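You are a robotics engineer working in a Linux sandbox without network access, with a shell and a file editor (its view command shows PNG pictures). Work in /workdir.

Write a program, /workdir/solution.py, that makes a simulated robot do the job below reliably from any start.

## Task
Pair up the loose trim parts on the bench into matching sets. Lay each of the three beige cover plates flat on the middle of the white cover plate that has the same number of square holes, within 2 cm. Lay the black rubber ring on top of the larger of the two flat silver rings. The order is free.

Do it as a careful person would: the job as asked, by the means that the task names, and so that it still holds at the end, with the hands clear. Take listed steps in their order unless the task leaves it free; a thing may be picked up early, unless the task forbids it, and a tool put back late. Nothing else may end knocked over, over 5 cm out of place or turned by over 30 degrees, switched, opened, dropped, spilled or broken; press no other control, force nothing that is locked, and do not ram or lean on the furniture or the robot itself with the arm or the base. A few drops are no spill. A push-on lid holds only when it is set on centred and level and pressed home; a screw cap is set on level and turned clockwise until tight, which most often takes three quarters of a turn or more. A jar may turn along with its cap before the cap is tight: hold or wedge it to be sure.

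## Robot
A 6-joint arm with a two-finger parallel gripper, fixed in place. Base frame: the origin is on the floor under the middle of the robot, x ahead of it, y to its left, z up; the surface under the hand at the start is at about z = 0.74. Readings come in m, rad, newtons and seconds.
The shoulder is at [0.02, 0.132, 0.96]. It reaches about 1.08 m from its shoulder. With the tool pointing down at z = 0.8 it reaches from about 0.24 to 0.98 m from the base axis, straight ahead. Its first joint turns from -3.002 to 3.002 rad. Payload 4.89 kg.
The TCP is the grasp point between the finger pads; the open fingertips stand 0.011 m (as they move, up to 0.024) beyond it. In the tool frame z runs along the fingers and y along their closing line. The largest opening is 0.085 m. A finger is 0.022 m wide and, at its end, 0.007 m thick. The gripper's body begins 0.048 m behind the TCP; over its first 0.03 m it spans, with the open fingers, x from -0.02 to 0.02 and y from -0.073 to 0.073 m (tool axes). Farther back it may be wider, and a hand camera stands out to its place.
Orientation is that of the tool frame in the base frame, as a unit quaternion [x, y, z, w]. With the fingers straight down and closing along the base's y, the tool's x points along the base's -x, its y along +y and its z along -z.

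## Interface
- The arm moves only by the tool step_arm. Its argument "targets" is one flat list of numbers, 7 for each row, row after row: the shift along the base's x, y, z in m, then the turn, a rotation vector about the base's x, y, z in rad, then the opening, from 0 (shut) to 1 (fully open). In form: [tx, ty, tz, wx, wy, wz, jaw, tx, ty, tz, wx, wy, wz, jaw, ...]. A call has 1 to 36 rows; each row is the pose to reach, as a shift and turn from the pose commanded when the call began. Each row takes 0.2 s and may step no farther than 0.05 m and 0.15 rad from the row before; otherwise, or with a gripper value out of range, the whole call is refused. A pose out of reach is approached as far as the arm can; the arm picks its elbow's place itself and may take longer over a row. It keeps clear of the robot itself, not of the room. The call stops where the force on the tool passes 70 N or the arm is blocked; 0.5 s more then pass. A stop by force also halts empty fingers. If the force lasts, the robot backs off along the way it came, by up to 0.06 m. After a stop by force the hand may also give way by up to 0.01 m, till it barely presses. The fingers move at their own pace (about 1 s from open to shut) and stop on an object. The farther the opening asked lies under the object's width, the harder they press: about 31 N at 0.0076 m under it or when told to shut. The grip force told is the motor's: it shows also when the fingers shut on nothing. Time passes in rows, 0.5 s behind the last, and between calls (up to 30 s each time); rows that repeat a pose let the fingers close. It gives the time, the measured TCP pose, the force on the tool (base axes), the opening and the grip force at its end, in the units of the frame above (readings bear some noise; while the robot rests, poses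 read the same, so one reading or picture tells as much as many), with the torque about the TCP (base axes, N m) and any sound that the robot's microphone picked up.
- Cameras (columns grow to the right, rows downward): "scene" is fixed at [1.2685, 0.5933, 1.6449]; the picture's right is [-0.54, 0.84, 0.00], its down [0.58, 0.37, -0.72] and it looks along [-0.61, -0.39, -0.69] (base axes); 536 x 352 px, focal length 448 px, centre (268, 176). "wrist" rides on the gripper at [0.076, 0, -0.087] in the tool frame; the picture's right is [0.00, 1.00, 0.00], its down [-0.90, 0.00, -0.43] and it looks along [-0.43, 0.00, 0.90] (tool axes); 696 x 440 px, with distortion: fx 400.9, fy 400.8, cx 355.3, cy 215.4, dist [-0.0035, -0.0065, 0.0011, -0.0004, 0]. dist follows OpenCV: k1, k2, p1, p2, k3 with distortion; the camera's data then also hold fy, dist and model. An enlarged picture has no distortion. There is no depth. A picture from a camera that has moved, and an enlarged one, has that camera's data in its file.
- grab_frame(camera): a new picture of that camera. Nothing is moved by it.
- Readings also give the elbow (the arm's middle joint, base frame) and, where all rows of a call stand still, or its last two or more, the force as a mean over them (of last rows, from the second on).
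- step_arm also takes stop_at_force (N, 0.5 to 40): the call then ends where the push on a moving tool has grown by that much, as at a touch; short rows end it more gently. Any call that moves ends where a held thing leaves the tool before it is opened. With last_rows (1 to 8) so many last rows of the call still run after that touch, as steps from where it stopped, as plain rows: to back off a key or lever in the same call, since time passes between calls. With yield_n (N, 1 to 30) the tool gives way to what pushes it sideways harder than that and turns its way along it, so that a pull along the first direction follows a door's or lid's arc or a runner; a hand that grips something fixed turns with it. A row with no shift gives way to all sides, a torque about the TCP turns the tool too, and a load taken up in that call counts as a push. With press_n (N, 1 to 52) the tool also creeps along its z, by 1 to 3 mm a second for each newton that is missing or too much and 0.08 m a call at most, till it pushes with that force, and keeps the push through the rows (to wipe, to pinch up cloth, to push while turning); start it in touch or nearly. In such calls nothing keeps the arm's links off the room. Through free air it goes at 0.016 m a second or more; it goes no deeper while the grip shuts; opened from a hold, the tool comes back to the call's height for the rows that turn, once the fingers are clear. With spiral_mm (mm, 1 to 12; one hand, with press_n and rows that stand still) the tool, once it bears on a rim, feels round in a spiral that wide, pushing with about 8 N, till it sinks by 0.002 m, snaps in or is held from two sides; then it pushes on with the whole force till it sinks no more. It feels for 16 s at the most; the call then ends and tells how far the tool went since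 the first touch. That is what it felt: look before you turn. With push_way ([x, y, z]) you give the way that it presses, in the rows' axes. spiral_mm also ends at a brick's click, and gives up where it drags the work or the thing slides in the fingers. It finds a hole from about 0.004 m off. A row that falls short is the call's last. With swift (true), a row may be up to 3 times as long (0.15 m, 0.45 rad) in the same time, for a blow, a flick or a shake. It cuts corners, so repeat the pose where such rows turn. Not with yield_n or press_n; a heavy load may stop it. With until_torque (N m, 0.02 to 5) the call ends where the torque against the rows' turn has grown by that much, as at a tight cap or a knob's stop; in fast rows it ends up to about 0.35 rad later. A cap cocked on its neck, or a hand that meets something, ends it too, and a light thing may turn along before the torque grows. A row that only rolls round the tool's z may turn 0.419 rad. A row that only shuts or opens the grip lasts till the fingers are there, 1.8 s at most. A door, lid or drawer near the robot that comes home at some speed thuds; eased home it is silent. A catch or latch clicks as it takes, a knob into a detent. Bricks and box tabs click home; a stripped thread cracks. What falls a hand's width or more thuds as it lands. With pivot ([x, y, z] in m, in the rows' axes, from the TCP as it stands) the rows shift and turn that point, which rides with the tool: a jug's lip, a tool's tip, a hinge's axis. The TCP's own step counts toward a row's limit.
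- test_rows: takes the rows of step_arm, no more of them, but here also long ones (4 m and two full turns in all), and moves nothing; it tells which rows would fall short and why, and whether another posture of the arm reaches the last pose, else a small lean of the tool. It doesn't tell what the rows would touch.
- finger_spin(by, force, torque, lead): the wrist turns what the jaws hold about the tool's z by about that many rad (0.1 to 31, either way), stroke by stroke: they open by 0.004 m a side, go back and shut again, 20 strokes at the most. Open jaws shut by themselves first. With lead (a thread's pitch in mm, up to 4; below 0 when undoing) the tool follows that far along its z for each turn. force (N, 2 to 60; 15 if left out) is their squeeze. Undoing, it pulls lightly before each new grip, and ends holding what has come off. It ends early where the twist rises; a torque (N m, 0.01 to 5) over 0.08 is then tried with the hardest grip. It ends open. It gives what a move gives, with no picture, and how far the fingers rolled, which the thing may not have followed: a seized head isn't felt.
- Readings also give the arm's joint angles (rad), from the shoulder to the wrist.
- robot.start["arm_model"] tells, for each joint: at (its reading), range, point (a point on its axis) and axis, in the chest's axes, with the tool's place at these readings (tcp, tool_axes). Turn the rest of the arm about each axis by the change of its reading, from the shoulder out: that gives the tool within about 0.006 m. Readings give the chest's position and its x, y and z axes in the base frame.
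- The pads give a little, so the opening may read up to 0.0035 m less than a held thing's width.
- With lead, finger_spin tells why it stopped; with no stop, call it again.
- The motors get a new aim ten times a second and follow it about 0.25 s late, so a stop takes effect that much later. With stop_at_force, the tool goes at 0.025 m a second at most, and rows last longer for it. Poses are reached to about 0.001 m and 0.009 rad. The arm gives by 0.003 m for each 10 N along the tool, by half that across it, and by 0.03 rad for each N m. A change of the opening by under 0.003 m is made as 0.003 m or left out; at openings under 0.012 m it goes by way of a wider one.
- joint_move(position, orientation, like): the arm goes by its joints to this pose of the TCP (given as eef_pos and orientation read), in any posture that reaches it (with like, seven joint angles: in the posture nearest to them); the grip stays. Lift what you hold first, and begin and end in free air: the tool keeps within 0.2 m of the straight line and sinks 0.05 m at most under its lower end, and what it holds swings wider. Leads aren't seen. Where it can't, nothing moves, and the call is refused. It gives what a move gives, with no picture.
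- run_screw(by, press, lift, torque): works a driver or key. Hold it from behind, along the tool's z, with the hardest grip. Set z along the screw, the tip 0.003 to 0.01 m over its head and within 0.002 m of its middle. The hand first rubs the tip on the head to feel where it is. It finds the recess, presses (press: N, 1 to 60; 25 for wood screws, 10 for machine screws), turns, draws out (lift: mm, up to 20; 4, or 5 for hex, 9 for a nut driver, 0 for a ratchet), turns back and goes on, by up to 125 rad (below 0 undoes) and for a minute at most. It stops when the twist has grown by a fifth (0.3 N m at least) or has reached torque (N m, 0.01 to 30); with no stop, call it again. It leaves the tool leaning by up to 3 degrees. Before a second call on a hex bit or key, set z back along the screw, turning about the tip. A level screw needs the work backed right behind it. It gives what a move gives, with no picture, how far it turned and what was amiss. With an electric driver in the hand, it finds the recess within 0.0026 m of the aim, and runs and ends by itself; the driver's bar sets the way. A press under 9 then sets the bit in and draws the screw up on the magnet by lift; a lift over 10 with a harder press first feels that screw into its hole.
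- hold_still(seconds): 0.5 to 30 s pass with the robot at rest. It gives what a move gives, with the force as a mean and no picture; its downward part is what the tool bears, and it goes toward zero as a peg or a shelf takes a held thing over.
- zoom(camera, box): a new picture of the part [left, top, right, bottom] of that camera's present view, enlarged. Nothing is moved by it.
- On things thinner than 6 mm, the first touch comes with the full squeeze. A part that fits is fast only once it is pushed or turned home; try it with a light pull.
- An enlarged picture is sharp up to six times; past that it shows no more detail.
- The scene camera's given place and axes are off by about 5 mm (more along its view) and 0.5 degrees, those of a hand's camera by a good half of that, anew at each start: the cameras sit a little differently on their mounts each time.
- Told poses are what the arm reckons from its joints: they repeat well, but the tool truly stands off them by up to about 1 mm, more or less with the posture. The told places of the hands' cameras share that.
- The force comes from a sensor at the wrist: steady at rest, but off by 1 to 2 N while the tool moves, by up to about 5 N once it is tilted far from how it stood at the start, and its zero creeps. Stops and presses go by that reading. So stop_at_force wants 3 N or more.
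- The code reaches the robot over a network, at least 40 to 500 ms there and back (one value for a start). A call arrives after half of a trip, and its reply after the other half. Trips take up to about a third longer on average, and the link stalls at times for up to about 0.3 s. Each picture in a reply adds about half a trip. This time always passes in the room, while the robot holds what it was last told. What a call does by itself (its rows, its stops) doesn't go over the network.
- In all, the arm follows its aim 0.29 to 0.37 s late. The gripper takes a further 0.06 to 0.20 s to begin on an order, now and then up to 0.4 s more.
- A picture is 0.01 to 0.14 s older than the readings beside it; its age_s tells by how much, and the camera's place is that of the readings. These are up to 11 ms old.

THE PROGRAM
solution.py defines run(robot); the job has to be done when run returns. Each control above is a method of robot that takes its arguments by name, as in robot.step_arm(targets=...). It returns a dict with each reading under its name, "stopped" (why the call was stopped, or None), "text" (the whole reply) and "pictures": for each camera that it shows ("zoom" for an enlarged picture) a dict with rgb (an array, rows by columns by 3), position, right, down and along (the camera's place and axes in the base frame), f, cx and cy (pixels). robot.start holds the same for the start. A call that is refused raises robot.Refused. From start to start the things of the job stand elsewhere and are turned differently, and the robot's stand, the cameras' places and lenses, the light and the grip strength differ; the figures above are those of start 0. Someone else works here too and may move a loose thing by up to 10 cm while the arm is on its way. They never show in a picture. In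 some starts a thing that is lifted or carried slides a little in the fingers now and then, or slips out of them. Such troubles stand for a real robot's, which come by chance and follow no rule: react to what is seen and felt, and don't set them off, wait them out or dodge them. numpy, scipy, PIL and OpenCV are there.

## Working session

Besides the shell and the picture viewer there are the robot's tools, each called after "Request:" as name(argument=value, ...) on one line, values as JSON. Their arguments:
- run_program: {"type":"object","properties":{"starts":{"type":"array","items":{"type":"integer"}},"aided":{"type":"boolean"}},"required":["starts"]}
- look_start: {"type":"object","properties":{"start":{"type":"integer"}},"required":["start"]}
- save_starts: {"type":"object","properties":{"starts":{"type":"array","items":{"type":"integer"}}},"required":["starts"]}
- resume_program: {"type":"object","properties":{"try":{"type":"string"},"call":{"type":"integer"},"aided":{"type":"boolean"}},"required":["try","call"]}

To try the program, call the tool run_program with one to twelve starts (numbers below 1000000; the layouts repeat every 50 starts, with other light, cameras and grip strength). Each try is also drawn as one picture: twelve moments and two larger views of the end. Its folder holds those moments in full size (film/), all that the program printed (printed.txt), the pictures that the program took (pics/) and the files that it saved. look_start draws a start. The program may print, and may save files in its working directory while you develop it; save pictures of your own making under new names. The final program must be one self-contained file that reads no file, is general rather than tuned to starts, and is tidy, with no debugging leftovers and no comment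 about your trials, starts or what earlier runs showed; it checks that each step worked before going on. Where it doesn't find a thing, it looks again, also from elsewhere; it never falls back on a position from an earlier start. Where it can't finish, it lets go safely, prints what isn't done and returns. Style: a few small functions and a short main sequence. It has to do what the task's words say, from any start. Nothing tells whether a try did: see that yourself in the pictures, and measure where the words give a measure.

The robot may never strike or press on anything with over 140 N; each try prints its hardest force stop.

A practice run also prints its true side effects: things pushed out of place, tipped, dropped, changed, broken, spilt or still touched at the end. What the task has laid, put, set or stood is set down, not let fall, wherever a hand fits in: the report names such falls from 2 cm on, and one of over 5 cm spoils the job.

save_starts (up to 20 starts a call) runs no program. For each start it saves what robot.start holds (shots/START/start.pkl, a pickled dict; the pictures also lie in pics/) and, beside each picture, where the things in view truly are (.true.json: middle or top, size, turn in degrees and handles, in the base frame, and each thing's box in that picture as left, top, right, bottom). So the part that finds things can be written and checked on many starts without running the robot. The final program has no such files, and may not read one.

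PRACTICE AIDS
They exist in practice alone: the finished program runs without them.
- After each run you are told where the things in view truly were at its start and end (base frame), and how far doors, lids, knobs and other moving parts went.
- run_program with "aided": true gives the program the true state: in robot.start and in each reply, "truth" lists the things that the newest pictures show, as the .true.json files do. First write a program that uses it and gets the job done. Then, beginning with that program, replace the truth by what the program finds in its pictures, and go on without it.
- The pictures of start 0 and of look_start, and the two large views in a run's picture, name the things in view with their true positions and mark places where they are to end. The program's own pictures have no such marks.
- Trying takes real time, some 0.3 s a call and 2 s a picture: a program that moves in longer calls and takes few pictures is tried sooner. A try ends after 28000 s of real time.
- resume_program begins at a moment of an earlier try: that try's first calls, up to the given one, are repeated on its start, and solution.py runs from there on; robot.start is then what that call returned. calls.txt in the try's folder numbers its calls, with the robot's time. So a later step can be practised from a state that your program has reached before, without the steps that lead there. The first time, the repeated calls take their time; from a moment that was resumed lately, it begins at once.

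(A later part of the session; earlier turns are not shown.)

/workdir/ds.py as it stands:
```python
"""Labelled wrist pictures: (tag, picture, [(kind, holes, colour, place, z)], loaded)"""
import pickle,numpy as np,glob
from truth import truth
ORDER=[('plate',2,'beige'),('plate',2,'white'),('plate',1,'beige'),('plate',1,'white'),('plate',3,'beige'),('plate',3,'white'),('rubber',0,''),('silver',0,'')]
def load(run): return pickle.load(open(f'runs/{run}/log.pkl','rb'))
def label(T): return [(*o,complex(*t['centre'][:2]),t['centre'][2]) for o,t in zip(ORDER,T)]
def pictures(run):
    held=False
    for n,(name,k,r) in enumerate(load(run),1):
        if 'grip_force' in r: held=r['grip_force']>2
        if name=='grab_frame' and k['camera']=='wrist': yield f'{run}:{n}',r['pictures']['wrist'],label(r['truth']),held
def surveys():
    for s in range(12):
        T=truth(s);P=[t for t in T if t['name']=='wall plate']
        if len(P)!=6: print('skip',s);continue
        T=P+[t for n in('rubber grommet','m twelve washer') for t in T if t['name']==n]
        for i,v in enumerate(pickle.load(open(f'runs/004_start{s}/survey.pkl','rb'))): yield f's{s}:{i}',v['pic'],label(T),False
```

Request:
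run_program(starts=[0,5,17,10,20,31,6], aided=true)

```text
start 0: the program ran to its end; ended at 329 s after 174 calls; force stops 0; side effects: none; picture: runs/009_start0/film.png
truly, at the start (base frame, m): wall plate middle [0.646, -0.447, 0.743], turned 0.0 degrees; wall plate middle [0.687, 0.146, 0.743], turned -58.0 degrees; wall plate middle [0.647, -0.02, 0.743], turned 10.0 degrees; wall plate middle [0.663, 0.609, 0.743], turned -163.0 degrees; wall plate middle [0.657, 0.403, 0.743], turned -10.0 degrees; wall plate middle [0.869, -0.093, 0.743], turned -153.0 degrees; rubber grommet middle [0.858, 0.135, 0.745], turned 120.0 degrees; m twelve washer middle [0.755, 0.412, 0.741], turned 37.0 degrees; white test lead middle [0.851, 0.374, 0.743]; m six washer middle [0.84, 0.064, 0.741], turned -90.0 degrees; green test lead middle [0.921, 0.374, 0.743]; white lead first plug middle [0.872, 0.498, 0.746], turned 0.0 degrees
truly, at the end (base frame, m): wall plate middle [0.687, 0.144, 0.75], turned 123.0 degrees; wall plate middle [0.687, 0.146, 0.743], turned -57.0 degrees; wall plate middle [0.663, 0.605, 0.75], turned -163.0 degrees; wall plate middle [0.663, 0.609, 0.743], turned -163.0 degrees; wall plate middle [0.868, -0.094, 0.75], turned -153.0 degrees; wall plate middle [0.869, -0.093, 0.743], turned -152.0 degrees; rubber grommet middle [0.754, 0.411, 0.748], turned 140.0 degrees; m twelve washer middle [0.755, 0.412, 0.741], turned 37.0 degrees
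truly, parts that move: insert press handle slides from 0 (shut) to 62 (open) mm: -0 at the start, -0 to -0 on the way, -0 at the end; insert press power switch turns from -24 (shut) to 24 (open) degrees: -24 at the start, -24 to -24 on the way, -24 at the end; cable tester test button slides from 0 (shut) to 3 (open) mm: -0 at the start, -0 to -0 on the way, -0 at the end; white lead second plug latch tab turns from 0 (shut) to 7 (open) degrees: -0 at the start, -0 to -0 on the way, -0 at the end; green lead first plug latch tab turns from 0 (shut) to 7 (open) degrees: -0 at the start, -0 to -0 on the way, -0 at the end; white lead first plug latch tab turns from 0 (shut) to 7 (open) degrees: -0 at the start, -0 to -0 on the way, -0 at the end; green lead second plug latch tab turns from 0 (shut) to 7 (open) degrees: -0 at the start, -0 to -0 on the way, -0 at the end

start 5: the program ran to its end; ended at 382 s after 190 calls; force stops 0; side effects: none; picture: runs/009_start5/film.png
truly, at the start (base frame, m): wall plate middle [0.839, -0.504, 0.743], turned 0.0 degrees; wall plate middle [0.67, 0.007, 0.743], turned -169.0 degrees; wall plate middle [0.743, -0.13, 0.743], turned 10.0 degrees; wall plate middle [0.699, 0.423, 0.743], turned 58.0 degrees; wall plate middle [0.815, 0.06, 0.743], turned -10.0 degrees; wall plate middle [0.696, -0.328, 0.743], turned -55.0 degrees; rubber grommet middle [0.923, 0.029, 0.744], turned -175.0 degrees; m twelve washer middle [0.668, 0.164, 0.741], turned 68.0 degrees
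truly, at the end (base frame, m): wall plate middle [0.67, 0.008, 0.75], turned 10.0 degrees; wall plate middle [0.67, 0.007, 0.743], turned -169.0 degrees; wall plate middle [0.7, 0.424, 0.75], turned 59.0 degrees; wall plate middle [0.699, 0.423, 0.743], turned 58.0 degrees; wall plate middle [0.696, -0.328, 0.75], turned -55.0 degrees; wall plate middle [0.696, -0.328, 0.743], turned -55.0 degrees; rubber grommet middle [0.666, 0.164, 0.748], turned -161.0 degrees; m twelve washer middle [0.668, 0.164, 0.741], turned 68.0 degrees
truly, parts that move: insert press handle slides from 0 (shut) to 62 (open) mm: -0 at the start, -0 to -0 on the way, -0 at the end; cable tester test button slides from 0 (shut) to 3 (open) mm: -0 at the start, -0 to -0 on the way, -0 at the end; insert press power switch turns from -24 (shut) to 24 (open) degrees: -24 at the start, -24 to -24 on the way, -24 at the end

start 17: the program ran to its end; ended at 279 s after 142 calls; force stops 0; side effects: none; picture: runs/009_start17/film.png
truly, at the start (base frame, m): wall plate middle [0.854, -0.43, 0.743], turned 0.0 degrees; wall plate middle [0.805, 0.083, 0.743], turned -94.0 degrees; wall plate middle [0.973, -0.093, 0.743], turned 10.0 degrees; wall plate middle [0.79, 0.638, 0.743], turned 122.0 degrees; wall plate middle [0.994, 0.178, 0.743], turned -10.0 degrees; wall plate middle [0.87, -0.276, 0.743], turned 60.0 degrees; rubber grommet middle [0.93, -0.185, 0.744], turned 82.0 degrees; m twelve washer middle [0.92, 0.114, 0.741], turned 48.0 degrees
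truly, at the end (base frame, m): wall plate middle [0.808, 0.083, 0.75], turned 86.0 degrees; wall plate middle [0.805, 0.083, 0.743], turned -94.0 degrees; wall plate middle [0.792, 0.638, 0.75], turned 122.0 degrees; wall plate middle [0.79, 0.638, 0.743], turned 122.0 degrees; wall plate middle [0.871, -0.276, 0.75], turned -120.0 degrees; wall plate middle [0.87, -0.276, 0.743], turned 60.0 degrees; rubber grommet middle [0.919, 0.114, 0.748], turned 100.0 degrees; m twelve washer middle [0.92, 0.114, 0.741], turned 48.0 degrees
truly, parts that move: insert press handle slides from 0 (shut) to 62 (open) mm: -0 at the start, -0 to -0 on the way, -0 at the end; insert press power switch turns from -24 (shut) to 24 (open) degrees: -24 at the start, -24 to -24 on the way, -24 at the end; white lead second plug latch tab turns from 0 (shut) to 7 (open) degrees: -0 at the start, -0 to -0 on the way, -0 at the end; white lead first plug latch tab turns from 0 (shut) to 7 (open) degrees: -0 at the start, -0 to -0 on the way, -0 at the end

start 10: the program ran to its end; ended at 313 s after 143 calls; force stops 0; side effects: none; picture: runs/009_start10/film.png
truly, at the start (base frame, m): wall plate middle [0.823, -0.575, 0.743], turned 0.0 degrees; wall plate middle [0.772, 0.094, 0.743], turned -46.0 degrees; wall plate middle [0.85, -0.065, 0.743], turned 10.0 degrees; wall plate middle [0.756, 0.557, 0.743], turned 123.0 degrees; wall plate middle [0.748, 0.236, 0.743], turned -10.0 degrees; wall plate middle [0.835, -0.209, 0.743], turned -105.0 degrees; rubber grommet middle [0.973, -0.13, 0.745], turned 72.0 degrees; m twelve washer middle [1.022, 0.281, 0.741], turned 62.0 degrees
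truly, at the end (base frame, m): wall plate middle [0.773, 0.092, 0.75], turned 134.0 degrees; wall plate middle [0.772, 0.094, 0.743], turned -45.0 degrees; wall plate middle [0.755, 0.555, 0.75], turned 123.0 degrees; wall plate middle [0.756, 0.557, 0.743], turned 123.0 degrees; wall plate middle [0.835, -0.21, 0.75], turned -105.0 degrees; wall plate middle [0.835, -0.209, 0.743], turned -105.0 degrees; rubber grommet middle [1.021, 0.282, 0.748], turned 97.0 degrees; m twelve washer middle [1.022, 0.281, 0.741], turned 62.0 degrees
truly, parts that move: insert press power switch turns from -24 (shut) to 24 (open) degrees: -24 at the start, -24 to -24 on the way, -24 at the end; insert press handle slides from 0 (shut) to 62 (open) mm: -0 at the start, -0 to -0 on the way, -0 at the end; cable tester test button slides from 0 (shut) to 3 (open) mm: -0 at the start, -0 to -0 on the way, -0 at the end

start 20: the program ran to its end; ended at 310 s after 154 calls; force stops 0; side effects: none; picture: runs/009_start20/film.png
truly, at the start (base frame, m): wall plate middle [0.038, -0.808, 0.743], turned -45.0 degrees; wall plate middle [0.511, -0.349, 0.743], turned 69.0 degrees; wall plate middle [0.4, -0.286, 0.743], turned -35.0 degrees; wall plate middle [0.734, 0.051, 0.743], turned -162.0 degrees; wall plate middle [0.513, -0.119, 0.743], turned -55.0 degrees; wall plate middle [0.192, -0.48, 0.743], turned 80.0 degrees; rubber grommet middle [0.412, -0.435, 0.745], turned -105.0 degrees; m twelve washer middle [0.83, -0.442, 0.741], turned 108.0 degrees; lithium cell middle [0.317, -0.699, 0.749], turned -128.0 degrees; keystone jack middle [0.245, -0.768, 0.755], turned -143.0 degrees; keystone jack middle [0.224, -0.791, 0.755], turned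 -152.0 degrees; lithium cell middle [0.348, -0.73, 0.749], turned -133.0 degrees; keystone jack middle [0.28, -0.806, 0.755], turned -153.0 degrees; keystone jack middle [0.256, -0.828, 0.755], turned -142.0 degrees; jacks bin middle [0.251, -0.831, 0.762], turned -135.0 degrees; lithium cell middle [0.379, -0.761, 0.749], turned -138.0 degrees
truly, at the end (base frame, m): wall plate middle [0.512, -0.35, 0.75], turned 69.0 degrees; wall plate middle [0.511, -0.349, 0.743], turned 69.0 degrees; wall plate middle [0.736, 0.05, 0.75], turned 18.0 degrees; wall plate middle [0.734, 0.051, 0.743], turned -162.0 degrees; wall plate middle [0.192, -0.481, 0.75], turned -100.0 degrees; wall plate middle [0.192, -0.48, 0.743], turned 80.0 degrees; rubber grommet middle [0.829, -0.441, 0.748], turned -84.0 degrees; m twelve washer middle [0.829, -0.442, 0.741], turned 108.0 degrees; insert press handle middle [0.773, -0.575, 0.957], slid to -0.0 (shut 0.0, open 0.062); insert press power switch middle [0.676, -0.574, 0.795], turned to -24.0 degrees (shut -24.0, open 24.0); m six washer middle [0.553, -0.51, 0.741], turned -135.0 degrees; white test lead middle [0.796, -0.195, 0.743]
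truly, parts that move: insert press handle slides from 0 (shut) to 62 (open) mm: -0 at the start, -0 to -0 on the way, -0 at the end; white lead second plug latch tab turns from 0 (shut) to 7 (open) degrees: -0 at the start, -0 to -0 on the way, -0 at the end; green lead second plug latch tab turns from 0 (shut) to 7 (open) degrees: -0 at the start, -0 to -0 on the way, -0 at the end; cable tester test button slides from 0 (shut) to 3 (open) mm: -0 at the start, -0 to -0 on the way, -0 at the end; cable tester power switch turns from -24 (shut) to 24 (open) degrees: -24 at the start, -24 to -24 on the way, -24 at the end; insert press power switch turns from -24 (shut) to 24 (open) degrees: -24 at the start, -24 to -24 on the way, -24 at the end; label printer print button slides from 0 (shut) to 3 (open) mm: -0 at the start, -0 to -0 on the way, -0 at the end; cell tester test button slides from 0 (shut) to 3 (open) mm: -0 at the start, -0 to -0 on the way, -0 at the end

start 31: the program ran to its end; ended at 292 s after 140 calls; force stops 0; side effects: none; picture: runs/009_start31/film.png
truly, at the start (base frame, m): wall plate middle [0.759, -0.312, 0.743], turned 0.0 degrees; wall plate middle [0.715, 0.178, 0.743], turned -109.0 degrees; wall plate middle [0.912, 0.002, 0.743], turned 10.0 degrees; wall plate middle [0.829, 0.421, 0.743], turned 24.0 degrees; wall plate middle [0.712, 0.355, 0.743], turned -10.0 degrees; wall plate middle [0.721, -0.124, 0.743], turned 45.0 degrees; rubber grommet middle [0.993, -0.094, 0.744], turned -94.0 degrees; m twelve washer middle [1.074, -0.04, 0.741], turned 76.0 degrees
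truly, at the end (base frame, m): wall plate middle [0.716, 0.179, 0.75], turned 71.0 degrees; wall plate middle [0.715, 0.178, 0.743], turned -109.0 degrees; wall plate middle [0.831, 0.42, 0.75], turned 24.0 degrees; wall plate middle [0.829, 0.421, 0.743], turned 24.0 degrees; wall plate middle [0.722, -0.123, 0.75], turned -134.0 degrees; wall plate middle [0.721, -0.124, 0.743], turned 45.0 degrees; rubber grommet middle [1.072, -0.039, 0.748], turned -90.0 degrees; m twelve washer middle [1.074, -0.04, 0.741], turned 76.0 degrees; m six washer middle [1.027, 0.03, 0.741], turned -90.0 degrees
truly, parts that move: insert press handle slides from 0 (shut) to 62 (open) mm: -0 at the start, -0 to -0 on the way, -0 at the end; insert press power switch turns from -24 (shut) to 24 (open) degrees: -24 at the start, -24 to -24 on the way, -24 at the end; cable tester test button slides from 0 (shut) to 3 (open) mm: -0 at the start, -0 to -0 on the way, -0 at the end

start 6: the program ran to its end; ended at 483 s after 222 calls; force stops 0; side effects: none; picture: runs/009_start6/film.png
truly, at the start (base frame, m): wall plate middle [0.426, -0.342, 0.743], turned 0.0 degrees; wall plate middle [0.375, 0.249, 0.743], turned 9.0 degrees; wall plate middle [0.613, 0.105, 0.743], turned 10.0 degrees; wall plate middle [0.432, 0.79, 0.743], turned 164.0 degrees; wall plate middle [0.344, 0.486, 0.743], turned -10.0 degrees; wall plate middle [0.426, -0.175, 0.743], turned -133.0 degrees; rubber grommet middle [0.533, 0.286, 0.745], turned 55.0 degrees; m twelve washer middle [0.792, 0.482, 0.741], turned -105.0 degrees; lithium cell middle [0.618, -0.07, 0.749], turned -83.0 degrees; keystone jack middle [0.616, -0.17, 0.755], turned -98.0 degrees; lithium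 cell middle [0.662, -0.07, 0.749], turned -88.0 degrees; keystone jack middle [0.617, -0.201, 0.755], turned -107.0 degrees; keystone jack middle [0.668, -0.172, 0.755], turned -108.0 degrees; keystone jack middle [0.621, -0.237, 0.755], turned -114.0 degrees; lithium cell middle [0.706, -0.07, 0.749], turned -93.0 degrees; keystone jack middle [0.666, -0.204, 0.755], turned -97.0 degrees
truly, at the end (base frame, m): wall plate middle [0.376, 0.248, 0.75], turned -170.0 degrees; wall plate middle [0.375, 0.249, 0.743], turned 9.0 degrees; wall plate middle [0.432, 0.789, 0.75], turned 163.0 degrees; wall plate middle [0.432, 0.79, 0.743], turned 164.0 degrees; wall plate middle [0.426, -0.173, 0.75], turned -132.0 degrees; wall plate middle [0.427, -0.173, 0.743], turned -132.0 degrees; rubber grommet middle [0.79, 0.481, 0.748], turned 54.0 degrees; m twelve washer middle [0.792, 0.482, 0.741], turned -105.0 degrees; insert press handle middle [0.853, 0.34, 0.957], slid to -0.0 (shut 0.0, open 0.062); insert press power switch middle [0.784, 0.272, 0.795], turned to -24.0 degrees (shut -24.0, open 24.0); m six washer middle [0.655, 0.23, 0.741], turned -90.0 degrees
truly, parts that move: insert press handle slides from 0 (shut) to 62 (open) mm: -0 at the start, -0 to -0 on the way, -0 at the end; insert press power switch turns from -24 (shut) to 24 (open) degrees: -24 at the start, -24 to -24 on the way, -24 at the end; cable tester test button slides from 0 (shut) to 3 (open) mm: -0 at the start, -0 to -0 on the way, -0 at the end; cable tester power switch turns from -24 (shut) to 24 (open) degrees: -24 at the start, -24 to -24 on the way, -24 at the end; white lead second plug latch tab turns from 0 (shut) to 7 (open) degrees: -0 at the start, -0 to -0 on the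 way, -0 at the end; label printer print button slides from 0 (shut) to 3 (open) mm: -0 at the start, -0 to -0 on the way, -0 at the end; label printer power switch turns from -24 (shut) to 24 (open) degrees: -24 at the start, -24 to -24 on the way, -24 at the end; green lead first plug latch tab turns from 0 (shut) to 7 (open) degrees: -0 at the start, -0 to -0 on the way, -0 at the end
```

```bash
cd /workdir; python rep.py 009 | cut -c1-260 | sed 's/np.float64//g'
```

```text
== 009_start0 calls 174 t=329 ['6 [-5.   1.4 -8.1] [0.12 0.23 0.24] 0.35'] parts 8
     1 x The beige 2-hole plate: it slipped out of the fingers.
     1 x The beige 3-hole plate: it slipped out of the fingers.
     end mm [4.0, 2.0, 1.4, 1.4] z [0.75, 0.75, 0.75, 0.748] tilt [0, 0, 0, 0] glance err med 1.5 worst [(2.7, 57), (28.2, 34)] missed []
     moved 33 step_arm ('plate', 1, 'beige') (0.647-0.02j) (0.633-0.048j) hand [ 0.5  -0.01  1.13] [ 0.65 -0.02  0.81]
     moved 34 grab_frame ('plate', 1, 'beige') (0.633-0.048j) (0.623-0.068j) hand [ 0.65 -0.02  0.81] [ 0.65 -0.02  0.81]
     moved 35 step_arm ('plate', 1, 'beige') (0.623-0.068j) (0.606-0.102j) hand [ 0.65 -0.02  0.81] [ 0.64 -0.04  0.81]
== 009_start5 calls 190 t=382 ['6 [ 1.2 -2.1  1.9] [-0.3   0.22 -0.35] 0.26'] parts 8
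     1 x The beige 2-hole plate: the fingers did not get round it.
     1 x slide 2 -165
     1 x The beige 2-hole plate: it slipped out of the fingers.
     1 x The beige 3-hole plate: it slipped out of the fingers.
     end mm [1.4, 1.0, 0.0, 2.0] z [0.75, 0.75, 0.75, 0.748] tilt [0, 0, 0, 0] glance err med 1.0 worst [(3.3, 189), (3.4, 169)] missed []
== 009_start6 calls 222 t=483 ['6 [-0.3  0.2 -2.5] [-0.16  0.16 -0.04] 0.34'] parts 8
     1 x The beige 1-hole plate: it slipped out of the fingers.
     1 x The beige 2-hole plate: it slipped out of the fingers.
     1 x The beige 3-hole plate: it slipped out of the fingers.
     1 x The beige 3-hole plate: the fingers did not get round it.
     1 x slide 3 -45
     end mm [1.0, 1.4, 1.0, 2.2] z [0.75, 0.75, 0.75, 0.748] tilt [0, 0, 0, 0] glance err med 0.8 worst [(1.8, 221), (2.2, 91)] missed [63, 65, 69, 89, 93, 193, 200, 202]
== 009_start10 calls 143 t=313 ['6 [-3.7  4.9 -7. ] [0.03 0.07 0.25] 0.27'] parts 8
     end mm [2.2, 2.2, 1.0, 1.4] z [0.75, 0.75, 0.75, 0.748] tilt [0, 0, 0, 0] glance err med 1.0 worst [(1.9, 135), (2.7, 95)] missed []
     moved 33 step_arm ('plate', 1, 'beige') (0.85-0.065j) (0.873-0.04j) hand [ 0.71 -0.05  1.13] [ 0.85 -0.06  0.81]
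     moved 34 grab_frame ('plate', 1, 'beige') (0.873-0.04j) (0.891-0.021j) hand [ 0.85 -0.06  0.81] [ 0.85 -0.06  0.81]
     moved 35 step_arm ('plate', 1, 'beige') (0.891-0.021j) (0.908-0.003j) hand [ 0.85 -0.06  0.81] [ 0.89 -0.02  0.8 ]
== 009_start17 calls 142 t=279 ['6 [-0.2  2.3 -7.5] [ 0.14 -0.22  0.14] 0.46'] parts 8
     end mm [2.0, 3.0, 1.0, 1.0] z [0.75, 0.75, 0.75, 0.748] tilt [0, 0, 0, 0] glance err med 2.1 worst [(4.0, 141), (11.8, 34)] missed []
     moved 33 step_arm ('plate', 1, 'beige') (0.973-0.093j) (0.959-0.087j) hand [ 0.83 -0.08  1.13] [ 0.97 -0.08  0.81]
     moved 34 grab_frame ('plate', 1, 'beige') (0.959-0.087j) (0.945-0.081j) hand [ 0.97 -0.08  0.81] [ 0.97 -0.08  0.81]
     moved 35 step_arm ('plate', 1, 'beige') (0.945-0.081j) (0.909-0.066j) hand [ 0.97 -0.08  0.81] [ 0.95 -0.07  0.81]
== 009_start20 calls 154 t=310 ['6 [-0.2  1.9  0.7] [-0.08 -0.04  0.24] 0.45'] parts 8
     end mm [2.2, 1.4, 1.0, 1.0] z [0.75, 0.75, 0.75, 0.748] tilt [0, 0, 0, 0] glance err med 1.8 worst [(4.1, 116), (4.2, 112)] missed []
== 009_start31 calls 140 t=292 ['6 [-1.7  1.9 -0.3] [-0.08  0.08 -0.  ] 0.1'] parts 8
     end mm [2.2, 1.4, 1.4, 2.2] z [0.75, 0.75, 0.75, 0.748] tilt [0, 0, 0, 0] glance err med 1.2 worst [(2.9, 124), (3.8, 117)] missed []
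```

```bash
cd /workdir; sed -n '40,140p' runs/009_start6/trace.txt | cut -c1-170 | sed 's/np.float64//g'
```

```text
  [42] t=98.9 [0.4519 0.6651 0.8051] w=0.062 g=0.1 F=[0.3, -0.5, 0.0] 
  [43] t=100.2 [0.4518 0.6648 0.8152] w=0.062 g=0.0 F=[0.3, 0.3, 0.3] 
  [44] t=103.4 [0.3805 0.5443 1.1301] w=0.0853 g=0.0 F=[0.4, 0.3, -0.4] 
  [45] t=105.3 [0.373  0.6635 1.1294] w=0.0853 g=0.0 F=[0.0, -0.3, -0.1] 
  [46] glance plate1 True (0.4324+0.7897j) 74.0 partner (0.4649+0.5902j)
  [47] t=108.8 [0.3859 0.4745 1.13  ] w=0.0853 g=0.1 F=[-0.3, 0.1, 0.2] 
  [48] glance plate1b True (0.4645+0.5896j) 29.8 partner (0.4324+0.7889j)
  [49] t=113.3 [0.4646 0.5903 0.8054] w=0.078 g=0.1 F=[0.0, -0.4, 0.2] 
  [50] glance plate1b True (0.4646+0.5903j) 30.3 partner (0.4324+0.7889j)
  [51] t=115.2 [0.4644 0.5899 0.8053] w=0.078 g=0.1 F=[-0.2, -0.5, 0.5] 
  grip lean 0 ahead 0.000 floor 0.0
  [52] t=119.2 [0.4641 0.5901 0.7528] w=0.078 g=0.2 F=[0.6, -0.4, 1.9] stopped in row 17: the force on the tool changed by as much as was ask
  [53] t=120.5 [0.4639 0.59   0.7562] w=0.078 g=0.2 F=[0.5, -0.3, 0.1] 
  [54] t=122.0 [0.4639 0.5899 0.7567] w=0.07 g=23.8 F=[1.0, -0.5, 1.7] 
  [55] t=124.2 [0.4649 0.5901 0.8049] w=0.07 g=29.4 F=[0.4, 0.2, -0.7] 
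  [56] t=126.8 [0.4318 0.7885 0.8054] w=0.07 g=30.1 F=[0.1, -0.2, -0.3] 
  [57] glance plate1 False (0.4324+0.7889j) 73.9 partner (0.4318+0.7885j)
  [58] t=131.0 [0.4323 0.7894 0.7627] w=0.07 g=29.4 F=[0.0, 0.1, 0.7] stopped in row 15: the force on the tool changed by as much as was ask
  [59] t=132.5 [0.4323 0.7894 0.7627] w=0.0793 g=0.1 F=[-0.2, -0.2, 0.1] 
  [60] t=134.1 [0.4319 0.7878 0.805 ] w=0.0793 g=0.1 F=[0.1, 0.1, 0.6] 
  [61] t=137.4 [0.372  0.6609 1.1308] w=0.0853 g=0.1 F=[0.3, 0.0, 0.0] 
  [62] t=138.7 [0.3719 0.6621 1.1295] w=0.0853 g=0.0 F=[0.1, -0.1, -0.1] 
  [63] glance plate1b False (0.4318+0.7885j) 74.0 partner (0.4323+0.7884j)
  [64] t=142.0 [0.2439 0.7495 1.1299] w=0.0853 g=0.1 F=[0.2, -0.1, 0.3] 
  [65] glance plate1b False (0.4318+0.7885j) 74.0 partner (0.4317+0.7889j)
  [66] t=146.1 [0.5215 0.6186 1.13  ] w=0.0853 g=0.0 F=[0.0, -0.2, -0.3] 
  [67] glance plate1b True (0.4334+0.7883j) 73.7 partner (0.4317+0.7889j)
  [68] t=150.7 [0.4328 0.7887 0.8053] w=0.0853 g=0.0 F=[0.0, 0.2, 0.0] 
  [69] glance plate1b False (0.4334+0.7883j) 73.7 partner (0.433+0.7893j)
  [70] t=154.5 [0.3739 0.6622 1.1302] w=0.0853 g=0.0 F=[0.3, -0.3, 0.1] 
  [71] t=158.1 [0.388  0.2616 1.1292] w=0.0853 g=0.1 F=[0.5, 0.2, 0.2] 
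  [72] glance plate2 True (0.375+0.2494j) 99.1 partner (0.4278-0.3397j)
  [73] t=163.5 [ 0.3689 -0.2858  1.1304] w=0.0853 g=0.1 F=[-0.1, 0.3, 0.2] 
  [74] glance plate2b True (0.4263-0.3408j) 90.0 partner (0.375+0.2494j)
  [75] t=167.9 [ 0.4262 -0.3403  0.8051] w=0.078 g=0.1 F=[-0.1, 0.0, 0.0] 
  [76] glance plate2b True (0.4257-0.341j) 90.0 partner (0.375+0.2494j)
  [77] t=169.8 [ 0.4263 -0.3417  0.8051] w=0.078 g=0.0 F=[-0.6, 0.2, 0.0] 
  grip lean 0 ahead 0.000 floor 0.0
  [78] t=173.8 [ 0.4265 -0.341   0.7533] w=0.078 g=0.4 F=[0.6, 0.5, 2.0] stopped in row 16: the force on the tool changed by as much as was ask
  [79] t=175.1 [ 0.4262 -0.341   0.7563] w=0.078 g=0.0 F=[0.2, -0.1, -0.2] 
  [80] t=176.6 [ 0.4262 -0.341   0.7565] w=0.07 g=24.1 F=[0.3, 0.4, 0.1] 
  [81] t=178.1 [ 0.4264 -0.342   0.8052] w=0.07 g=23.5 F=[0.0, 0.4, -0.3] 
  [82] t=180.7 [ 0.4103 -0.164   0.8056] w=0.0587 g=0.1 F=[-0.4, -0.1, 0.2] stopped in row 9: the held thing left the tool; the commanded pose is 
The beige 2-hole plate: it slipped out of the fingers.
  [83] t=182.2 [ 0.4104 -0.164   0.8057] w=0.062 g=0.1 F=[-0.2, -0.2, 0.3] 
  [84] t=183.5 [ 0.4102 -0.1639  0.8149] w=0.062 g=0.0 F=[-0.3, -0.4, 0.1] 
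  [85] t=186.6 [ 0.4403 -0.178   1.1297] w=0.0853 g=0.1 F=[-0.1, 0.2, -0.6] 
  [86] t=190.3 [0.3892 0.2612 1.1303] w=0.0848 g=0.1 F=[0.3, -0.8, 0.2] 
  [87] glance plate2 True (0.3756+0.2491j) 99.1 partner (0.4103-0.164j)
  [88] t=195.3 [ 0.4401 -0.179   1.1304] w=0.0848 g=0.1 F=[-0.1, 0.2, -0.2] 
  [89] glance plate2b False (0.4103-0.164j) 90.0 partner (0.3756+0.2491j)
  [90] t=198.3 [ 0.4686 -0.0985  1.1298] w=0.0848 g=0.0 F=[-0.1, -0.1, 0.2] 
  [91] glance plate2b True (0.4238-0.1981j) 136.5 partner (0.3756+0.2491j)
  [92] t=202.7 [ 0.4236 -0.1982  0.805 ] w=0.078 g=0.0 F=[-0.2, 0.6, 0.3] 
  [93] glance plate2b False (0.4238-0.1981j) 136.5 partner (0.3756+0.2491j)
  [94] t=206.3 [ 0.4288 -0.2005  1.13  ] w=0.0848 g=0.2 F=[-0.2, -0.3, -0.6] 
  [95] t=207.6 [ 0.4292 -0.2013  1.1299] w=0.0848 g=0.1 F=[-0.1, 0.0, -0.5] 
  [96] glance plate2b True (0.4235-0.1962j) 136.7 partner (0.3756+0.2491j)
  [97] t=212.4 [ 0.4233 -0.1956  0.8048] w=0.078 g=0.0 F=[0.0, -0.1, -0.1] 
  grip lean 0 ahead 0.000 floor 0.0065
  [98] t=216.1 [ 0.4236 -0.196   0.7594] w=0.078 g=0.6 F=[-0.5, -0.2, 1.4] stopped in row 15: the force on the tool changed by as much as was ask
  [99] t=217.4 [ 0.4234 -0.196   0.7632] w=0.078 g=0.1 F=[-0.2, 0.3, 0.1] 
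  [100] t=219.3 [ 0.4235 -0.196   0.7635] w=0.07 g=23.9 F=[-0.4, 0.3, 0.1] 
  [101] t=220.8 [ 0.4236 -0.1952  0.805 ] w=0.07 g=24.1 F=[0.0, 0.3, -0.1] 
  [102] t=226.1 [0.375  0.2485 0.8051] w=0.07 g=23.7 F=[-0.6, 0.0, -0.6] 
  [103] glance plate2 False (0.3756+0.2491j) 99.1 partner (0.375+0.2485j)
  [104] t=230.0 [0.3755 0.2484 0.7635] w=0.07 g=24.0 F=[0.3, 0.3, 0.6] stopped in row 13: the force on the tool changed by as much as was ask
  [105] t=231.5 [0.3754 0.2484 0.7636] w=0.078 g=0.0 F=[-0.1, 0.3, 0.4] 
  [106] t=233.0 [0.3751 0.2482 0.8054] w=0.078 g=0.0 F=[0.1, 0.0, -0.2] 
  [107] t=236.1 [0.3899 0.26   1.1298] w=0.0853 g=0.1 F=[-0.5, 0.3, 0.1] 
  [108] t=237.4 [0.3898 0.2603 1.1299] w=0.0853 g=0.1 F=[-0.5, 0.1, -0.2] 
  [109] glance plate2b True (0.3757+0.2488j) 99.4 partner (0.3756+0.2491j)
  [110] t=241.9 [0.3756 0.2492 0.8053] w=0.0853 g=0.1 F=[0.5, 0.3, -0.3] 
  [111] glance plate2b True (0.3761+0.2484j) 99.4 partner (0.3756+0.2491j)
  [112] t=245.5 [0.3891 0.2604 1.13  ] w=0.0853 g=0.0 F=[-0.4, 0.2, -0.7] 
  [113] t=249.2 [ 0.4399 -0.1802  1.1299] w=0.0853 g=0.0 F=[0.1, 0.3, 0.2] 
  [114] glance plate3 True (0.4265-0.1728j) 137.6 partner (0.3441+0.4885j)
  [115] t=255.1 [0.2735 0.368  1.1299] w=0.0853 g=0.1 F=[-0.4, -0.2, -0.3] 
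  [116] glance plate3b True (0.3443+0.4863j) 79.9 partner (0.4265-0.1728j)
  [117] t=259.6 [0.3446 0.4863 0.8052] w=0.078 g=0.1 F=[0.0, -0.4, 0.5] 
  [118] glance plate3b True (0.3446+0.4862j) 79.9 partner (0.4265-0.1728j)
  [119] t=261.5 [0.3447 0.4861 0.8053] w=0.078 g=0.1 F=[-0.2, 0.2, 0.0] 
  grip lean 0 ahead 0.000 floor 0.0
  [120] t=265.5 [0.3448 0.4861 0.753 ] w=0.078 g=0.1 F=[0.0, -0.5, 1.6] stopped in row 16: the force on the tool changed by as much as was ask
  [121] t=266.8 [0.3448 0.486  0.7562] w=0.078 g=0.1 F=[-0.3, -0.3, -0.8] 
  [122] t=269.0 [0.3449 0.4862 0.7567] w=0.07 g=29.9 F=[-0.8, -0.2, -0.8] 
  [123] t=270.6 [0.345 0.486 0.805] w=0.07 g=29.8 F=[0.0, -0.2, -0.2] 
  [124] t=273.7 [0.389  0.1243 0.805 ] w=0.062 g=0.1 F=[-0.2, -0.1, 0.0] stopped in row 12: the held thing left the tool; the commanded pose is
The beige 3-hole plate: it slipped out of the fingers.
  [125] t=275.2 [0.389  0.1244 0.805 ] w=0.062 g=0.1 F=[-0.5, -0.2, 0.1] 
  [126] t=276.5 [0.3886 0.1243 0.8152] w=0.062 g=0.0 F=[0.0, -0.6, -0.4] 
  [127] t=279.6 [0.453  0.1484 1.1297] w=0.0853 g=0.0 F=[0.1, -0.2, -0.4] 
  [128] t=282.9 [ 0.44   -0.1792  1.13  ] w=0.0853 g=0.0 F=[-0.1, 0.5, 0.1] 
  [129] glance plate3 True (0.4263-0.1729j) 137.8 partner (0.389+0.1243j)
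  [130] t=287.3 [0.4526 0.1485 1.1302] w=0.0853 g=0.0 F=[-0.3, 0.1, -0.7] 
  [131] glance plate3b True (0.4006+0.1506j) 170.4 partner (0.4263-0.1729j)
  [132] t=291.7 [0.397  0.1514 0.8072] w=0.078 g=0.1 F=[0.0, -0.5, 0.5] 
  [133] glance plate3b True (0.401+0.1514j) 170.7 partner (0.4263-0.1729j)
  [134] t=293.6 [0.4112 0.1498 0.8061] w=0.078 g=0.0 F=[-0.2, -0.1, 0.8] 
  grip lean -5 ahead 0.010 floor 0.0
  [135] t=296.5 [0.4114 0.1496 0.7645] w=0.0785 g=0.4 F=[0.1, -0.5, 1.9] stopped in row 11: the force on the tool changed by as much as was ask
```

```bash
cd /workdir; cat show.py; python show.py 009_start6:63,65,69,89,93,193,200,202 | cut -c1-200
```

```text
import sys,pickle,cv2,numpy as np
from PIL import Image
from main import *
def pic(run,n,c={}):
    if run not in c: c.clear();c[run]=pickle.load(open(f'runs/{run}/log.pkl','rb'))
    while c[run][n-1][0]!='grab_frame': n-=1
    k,r=c[run][n-1][1:];p=list(r['pictures'].values())[0]
    return n,remounted(p,k.get('mount',np.zeros(6))),k.get('glance',[0]*6)[5]
if __name__=='__main__':
    ims=[]
    for a in sys.argv[1:]:
        run,ns=a.split(':')
        for n in ns.split(','):
            n,p,fl=pic(run,int(n));im=cv2.resize(p['rgb'],(464,293),interpolation=cv2.INTER_AREA);cv2.putText(im,f'{run} {n}',(3,14),0,.5,(0,255,0));ims.append(im)
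            print(run,n,[f'{s.kind}{s.holes} {np.round(s.place,3)} s{s.score:.2f} t{s.tint:.2f}' for f in(see_plates,see_rings) for s in f(p,fl)])
    while len(ims)%3: ims.append(ims[0]*0)
    Image.fromarray(np.vstack([np.hstack(ims[i:i+3]) for i in range(0,len(ims),3)])).save('/tmp/a.png')
009_start6 63 ['plate1 (0.432+0.788j) s0.86 t0.02']
009_start6 65 ['plate1 (0.432+0.789j) s0.70 t0.01']
009_start6 69 ['plate1 (0.433+0.789j) s0.73 t0.02']
009_start6 89 ['plate1 (0.842-0.393j) s0.44 t0.03']
009_start6 93 []
009_start6 193 ['silver0 (1.021+0.525j) s0.61 t0.00']
009_start6 200 ['plate1 (0.432+0.789j) s0.86 t0.00']
009_start6 202 ['plate1 (0.431+0.789j) s0.71 t0.02']
```

View /tmp/a.png

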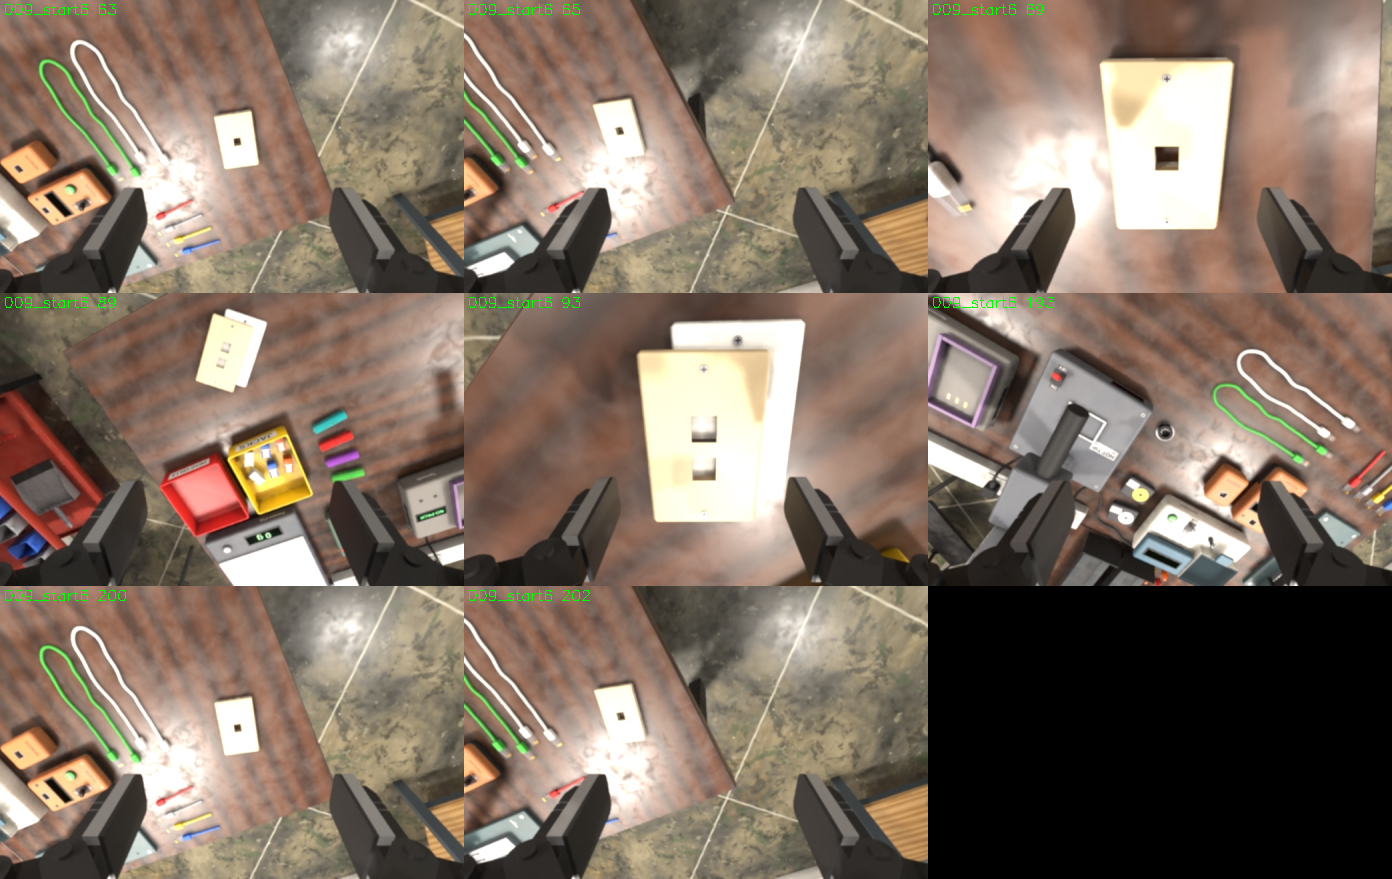

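```bash
cd /workdir; sed -n '140,260p' runs/009_start6/trace.txt | cut -c1-150 | sed 's/np.float64//g' | head -70; python show.py 009_start6:131,133,141,143,145,152 | cut -c1-200
```

```text
  [135] t=296.5 [0.4114 0.1496 0.7645] w=0.0785 g=0.4 F=[0.1, -0.5, 1.9] stopped in row 11: the force on the tool changed by as much as was ask
The beige 3-hole plate: the fingers did not get round it.
  [136] t=298.1 [0.4113 0.1498 0.7649] w=0.0785 g=0.9 F=[-0.2, 0.2, 1.2] 
  [137] t=299.4 [0.4105 0.1499 0.8092] w=0.078 g=0.0 F=[0.0, -0.7, -0.1] 
  [138] t=302.5 [0.4467 0.1648 1.1304] w=0.0853 g=0.0 F=[-0.6, 0.0, -0.3] 
  [139] t=305.6 [ 0.4394 -0.1794  1.1296] w=0.0853 g=0.0 F=[0.4, -0.4, 0.1] 
  [140] glance plate3 True (0.4264-0.1729j) 137.6 partner (0.401+0.1514j)
  [141] t=310.0 [0.4442 0.1715 1.1301] w=0.0853 g=0.0 F=[0.0, -0.6, 0.3] 
  [142] glance plate3b True (0.4011+0.1503j) 170.5 partner (0.4264-0.1729j)
  [143] t=314.3 [0.4107 0.1482 0.8062] w=0.0813 g=0.1 F=[-0.6, -0.3, -0.2] 
  [144] glance plate3b True (0.4008+0.1512j) 170.7 partner (0.4264-0.1729j)
  [145] t=316.1 [0.4104 0.1492 0.8062] w=0.0813 g=0.0 F=[-0.5, -0.4, 0.2] 
slide 3 -45
  [146] t=318.1 [0.4244 0.1353 0.8057] w=0.0 g=23.9 F=[-0.4, 0.1, -0.2] 
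  [147] t=321.0 [0.4244 0.1351 0.7745] w=0.0 g=24.3 F=[-0.5, -0.6, 1.4] stopped in row 11: the force on the tool changed by as much as was ask
  [148] t=324.1 [0.4526 0.107  0.7705] w=0.0 g=20.1 F=[-0.8, 1.2, 5.7] 
  [149] t=325.6 [0.4518 0.107  0.8048] w=0.0 g=23.3 F=[0.1, -0.3, -0.5] 
  [150] t=328.7 [0.4655 0.1109 1.13  ] w=0.0853 g=0.1 F=[0.5, 0.1, 0.3] 
  [151] t=331.6 [ 0.4398 -0.1798  1.13  ] w=0.0853 g=0.0 F=[-0.3, -0.4, -0.1] 
  [152] glance plate3 True (0.4262-0.1729j) 137.7 partner (0.4008+0.1512j)
  [153] t=336.2 [0.4438 0.171  1.1299] w=0.0853 g=0.0 F=[-0.4, 0.0, 0.1] 
  [154] glance plate3b True (0.4206+0.1281j) 171.9 partner (0.4262-0.1729j)
  [155] t=340.6 [0.43   0.1265 0.8065] w=0.078 g=0.0 F=[-0.3, -0.4, 0.7] 
  [156] glance plate3b True (0.4199+0.1283j) 172.1 partner (0.4262-0.1729j)
  [157] t=342.4 [0.4303 0.1266 0.8056] w=0.078 g=0.0 F=[-0.1, -0.4, 0.5] 
  grip lean -5 ahead 0.010 floor 0.0
  [158] t=346.4 [0.4303 0.1267 0.7541] w=0.0785 g=0.8 F=[0.8, 0.2, 1.2] stopped in row 16: the force on the tool changed by as much as was ask
  [159] t=347.7 [0.4301 0.1265 0.7577] w=0.078 g=0.2 F=[0.2, -0.4, -0.4] 
  [160] t=349.9 [0.4302 0.1263 0.758 ] w=0.07 g=29.1 F=[0.1, 0.2, -0.3] 
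  [161] t=351.4 [0.4302 0.1275 0.8048] w=0.07 g=29.5 F=[-0.4, 0.3, -0.4] 
  [162] t=354.3 [ 0.4338 -0.1795  0.8063] w=0.07 g=30.0 F=[0.2, 0.1, -0.4] 
  [163] glance plate3 False (0.4262-0.1729j) 137.7 partner (0.4338-0.1795j)
  [164] t=358.2 [ 0.4335 -0.1798  0.7647] w=0.07 g=29.2 F=[-0.3, 0.0, 0.2] stopped in row 13: the force on the tool changed by as much as was ask
  [165] t=359.7 [ 0.4335 -0.1798  0.7647] w=0.0788 g=0.0 F=[-0.2, 0.4, -0.1] 
  [166] t=361.2 [ 0.4338 -0.1798  0.8064] w=0.0788 g=0.1 F=[-0.2, -0.2, -0.5] 
  [167] t=364.3 [ 0.4388 -0.1815  1.1301] w=0.0848 g=0.0 F=[-0.2, 0.0, -0.6] 
  [168] t=365.7 [ 0.4395 -0.1792  1.1299] w=0.0848 g=0.1 F=[-0.3, -0.3, -0.2] 
  [169] glance plate3b True (0.4259-0.1721j) 138.2 partner (0.4262-0.1729j)
  [170] t=370.0 [ 0.4263 -0.1721  0.8056] w=0.0848 g=0.1 F=[0.5, 0.0, 0.0] 
  [171] glance plate3b True (0.4256-0.1715j) 138.6 partner (0.4262-0.1729j)
  [172] t=373.6 [ 0.4399 -0.1788  1.1293] w=0.0848 g=0.0 F=[-0.2, 0.0, -0.4] 
  [173] t=378.4 [0.6741 0.4074 1.1303] w=0.0848 g=0.0 F=[-0.6, -0.1, 0.1] 
  [174] glance silver0 True (0.793+0.4819j) 0.0 partner (0.5346+0.2881j)
  [175] t=382.4 [0.4187 0.2179 1.1299] w=0.0848 g=0.1 F=[0.2, 0.1, 0.0] 
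  [176] glance rubber0 True (0.5341+0.2869j) 0.0 partner (0.7926+0.4823j)
  [177] t=386.4 [0.5307 0.2859 0.8155] w=0.046 g=0.1 F=[0.2, 1.2, -1.5] 
  [178] glance rubber0 True (0.5344+0.2867j) 0.0 partner (0.7926+0.4823j)
  [179] t=388.2 [0.5321 0.2847 0.814 ] w=0.046 g=0.0 F=[0.4, 0.9, -1.6] 
  grip lean 25 ahead -0.003 floor 0.0
  [180] t=392.2 [0.5317 0.285  0.7635] w=0.046 g=0.0 F=[0.2, 0.8, -0.9] stopped in row 17: the force on the tool changed by as much as was ask
  [181] t=393.5 [0.5318 0.2851 0.766 ] w=0.046 g=0.0 F=[0.0, 0.8, -1.6] 
  [182] t=395.6 [0.5318 0.2851 0.7663] w=0.028 g=10.3 F=[0.2, 0.9, -1.3] 
  [183] t=397.1 [0.532  0.2849 0.8138] w=0.028 g=10.0 F=[0.3, 0.2, -2.3] 
  [184] t=399.4 [0.5232 0.4675 0.8151] w=0.0275 g=9.3 F=[-0.3, 0.8, -1.8] 
  [185] t=402.1 [0.7905 0.481  0.8148] w=0.0275 g=9.7 F=[-0.3, 0.9, -1.8] 
  [186] glance silver0 True (0.7924+0.4819j) 0.0 partner (0.7905+0.481j)
  [187] t=403.9 [0.7892 0.48   0.8148] w=0.0275 g=9.9 F=[-0.2, 1.2, -2.3] 
  [188] t=407.8 [0.7894 0.4807 0.7691] w=0.0275 g=10.1 F=[0.5, 0.8, -1.6] stopped in row 16: the force on the tool changed by as much as was ask
  [189] t=409.7 [0.7894 0.4807 0.7691] w=0.0465 g=0.1 F=[0.2, 0.6, -2.3] 
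  [190] t=411.2 [0.789  0.4794 0.8141] w=0.0465 g=0.1 F=[0.0, 0.6, -2.1] 
  [191] t=414.5 [0.6714 0.4026 1.1309] w=0.0853 g=0.2 F=[-0.1, 0.0, -0.5] 
  [192] t=415.8 [0.6753 0.4047 1.1298] w=0.0853 g=0.0 F=[-0.1, 0.4, -0.2] 
  [193] glance rubber0 False (0.7921+0.4814j) 24.9 partner (0.7924+0.4819j)
  [194] t=418.8 [0.6115 0.5469 1.1295] w=0.0853 g=0.0 F=[-0.6, -0.4, -0.3] 
  [195] glance rubber0 True (0.7907+0.4802j) 0.0 partner (0.7924+0.4819j)
  [196] t=423.1 [0.7879 0.4787 0.8154] w=0.0853 g=0.1 F=[0.3, 1.2, -2.0] 
  [197] glance rubber0 True (0.7915+0.4817j) 0.0 partner (0.7924+0.4819j)
  [198] t=426.6 [0.6707 0.4016 1.1304] w=0.0853 g=0.0 F=[-0.3, 0.4, -0.9] 
  [199] t=430.3 [0.3729 0.6621 1.1296] w=0.0853 g=0.1 F=[0.3, 0.0, -0.9] 
  [200] glance plate1b False (0.4334+0.7883j) 73.7 partner (0.4322+0.7888j)
009_start6 131 ['plate2 (0.375+0.251j) s0.87 t0.18', 'plate3 (0.401+0.151j) s0.77 t0.25', 'rubber0 (0.534+0.287j) s0.73 t0.00', 'silver0 (0.793+0.482j) s0.84 t0.00']
009_start6 133 ['plate2 (0.376+0.25j) s0.50 t0.24', 'plate3 (0.401+0.151j) s0.74 t0.21']
009_start6 140 ['plate3 (0.426-0.173j) s0.91 t0.00', 'plate1 (0.842-0.394j) s0.43 t0.03']
009_start6 142 ['plate2 (0.376+0.251j) s0.88 t0.17', 'plate3 (0.401+0.15j) s0.78 t0.23', 'rubber0 (0.534+0.287j) s0.74 t0.00', 'silver0 (0.793+0.482j) s0.85 t0.00']
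009_start6 144 ['plate3 (0.401+0.151j) s0.74 t0.25']
009_start6 152 ['plate3 (0.426-0.173j) s0.90 t0.00', 'plate1 (0.842-0.395j) s0.43 t0.03']
```

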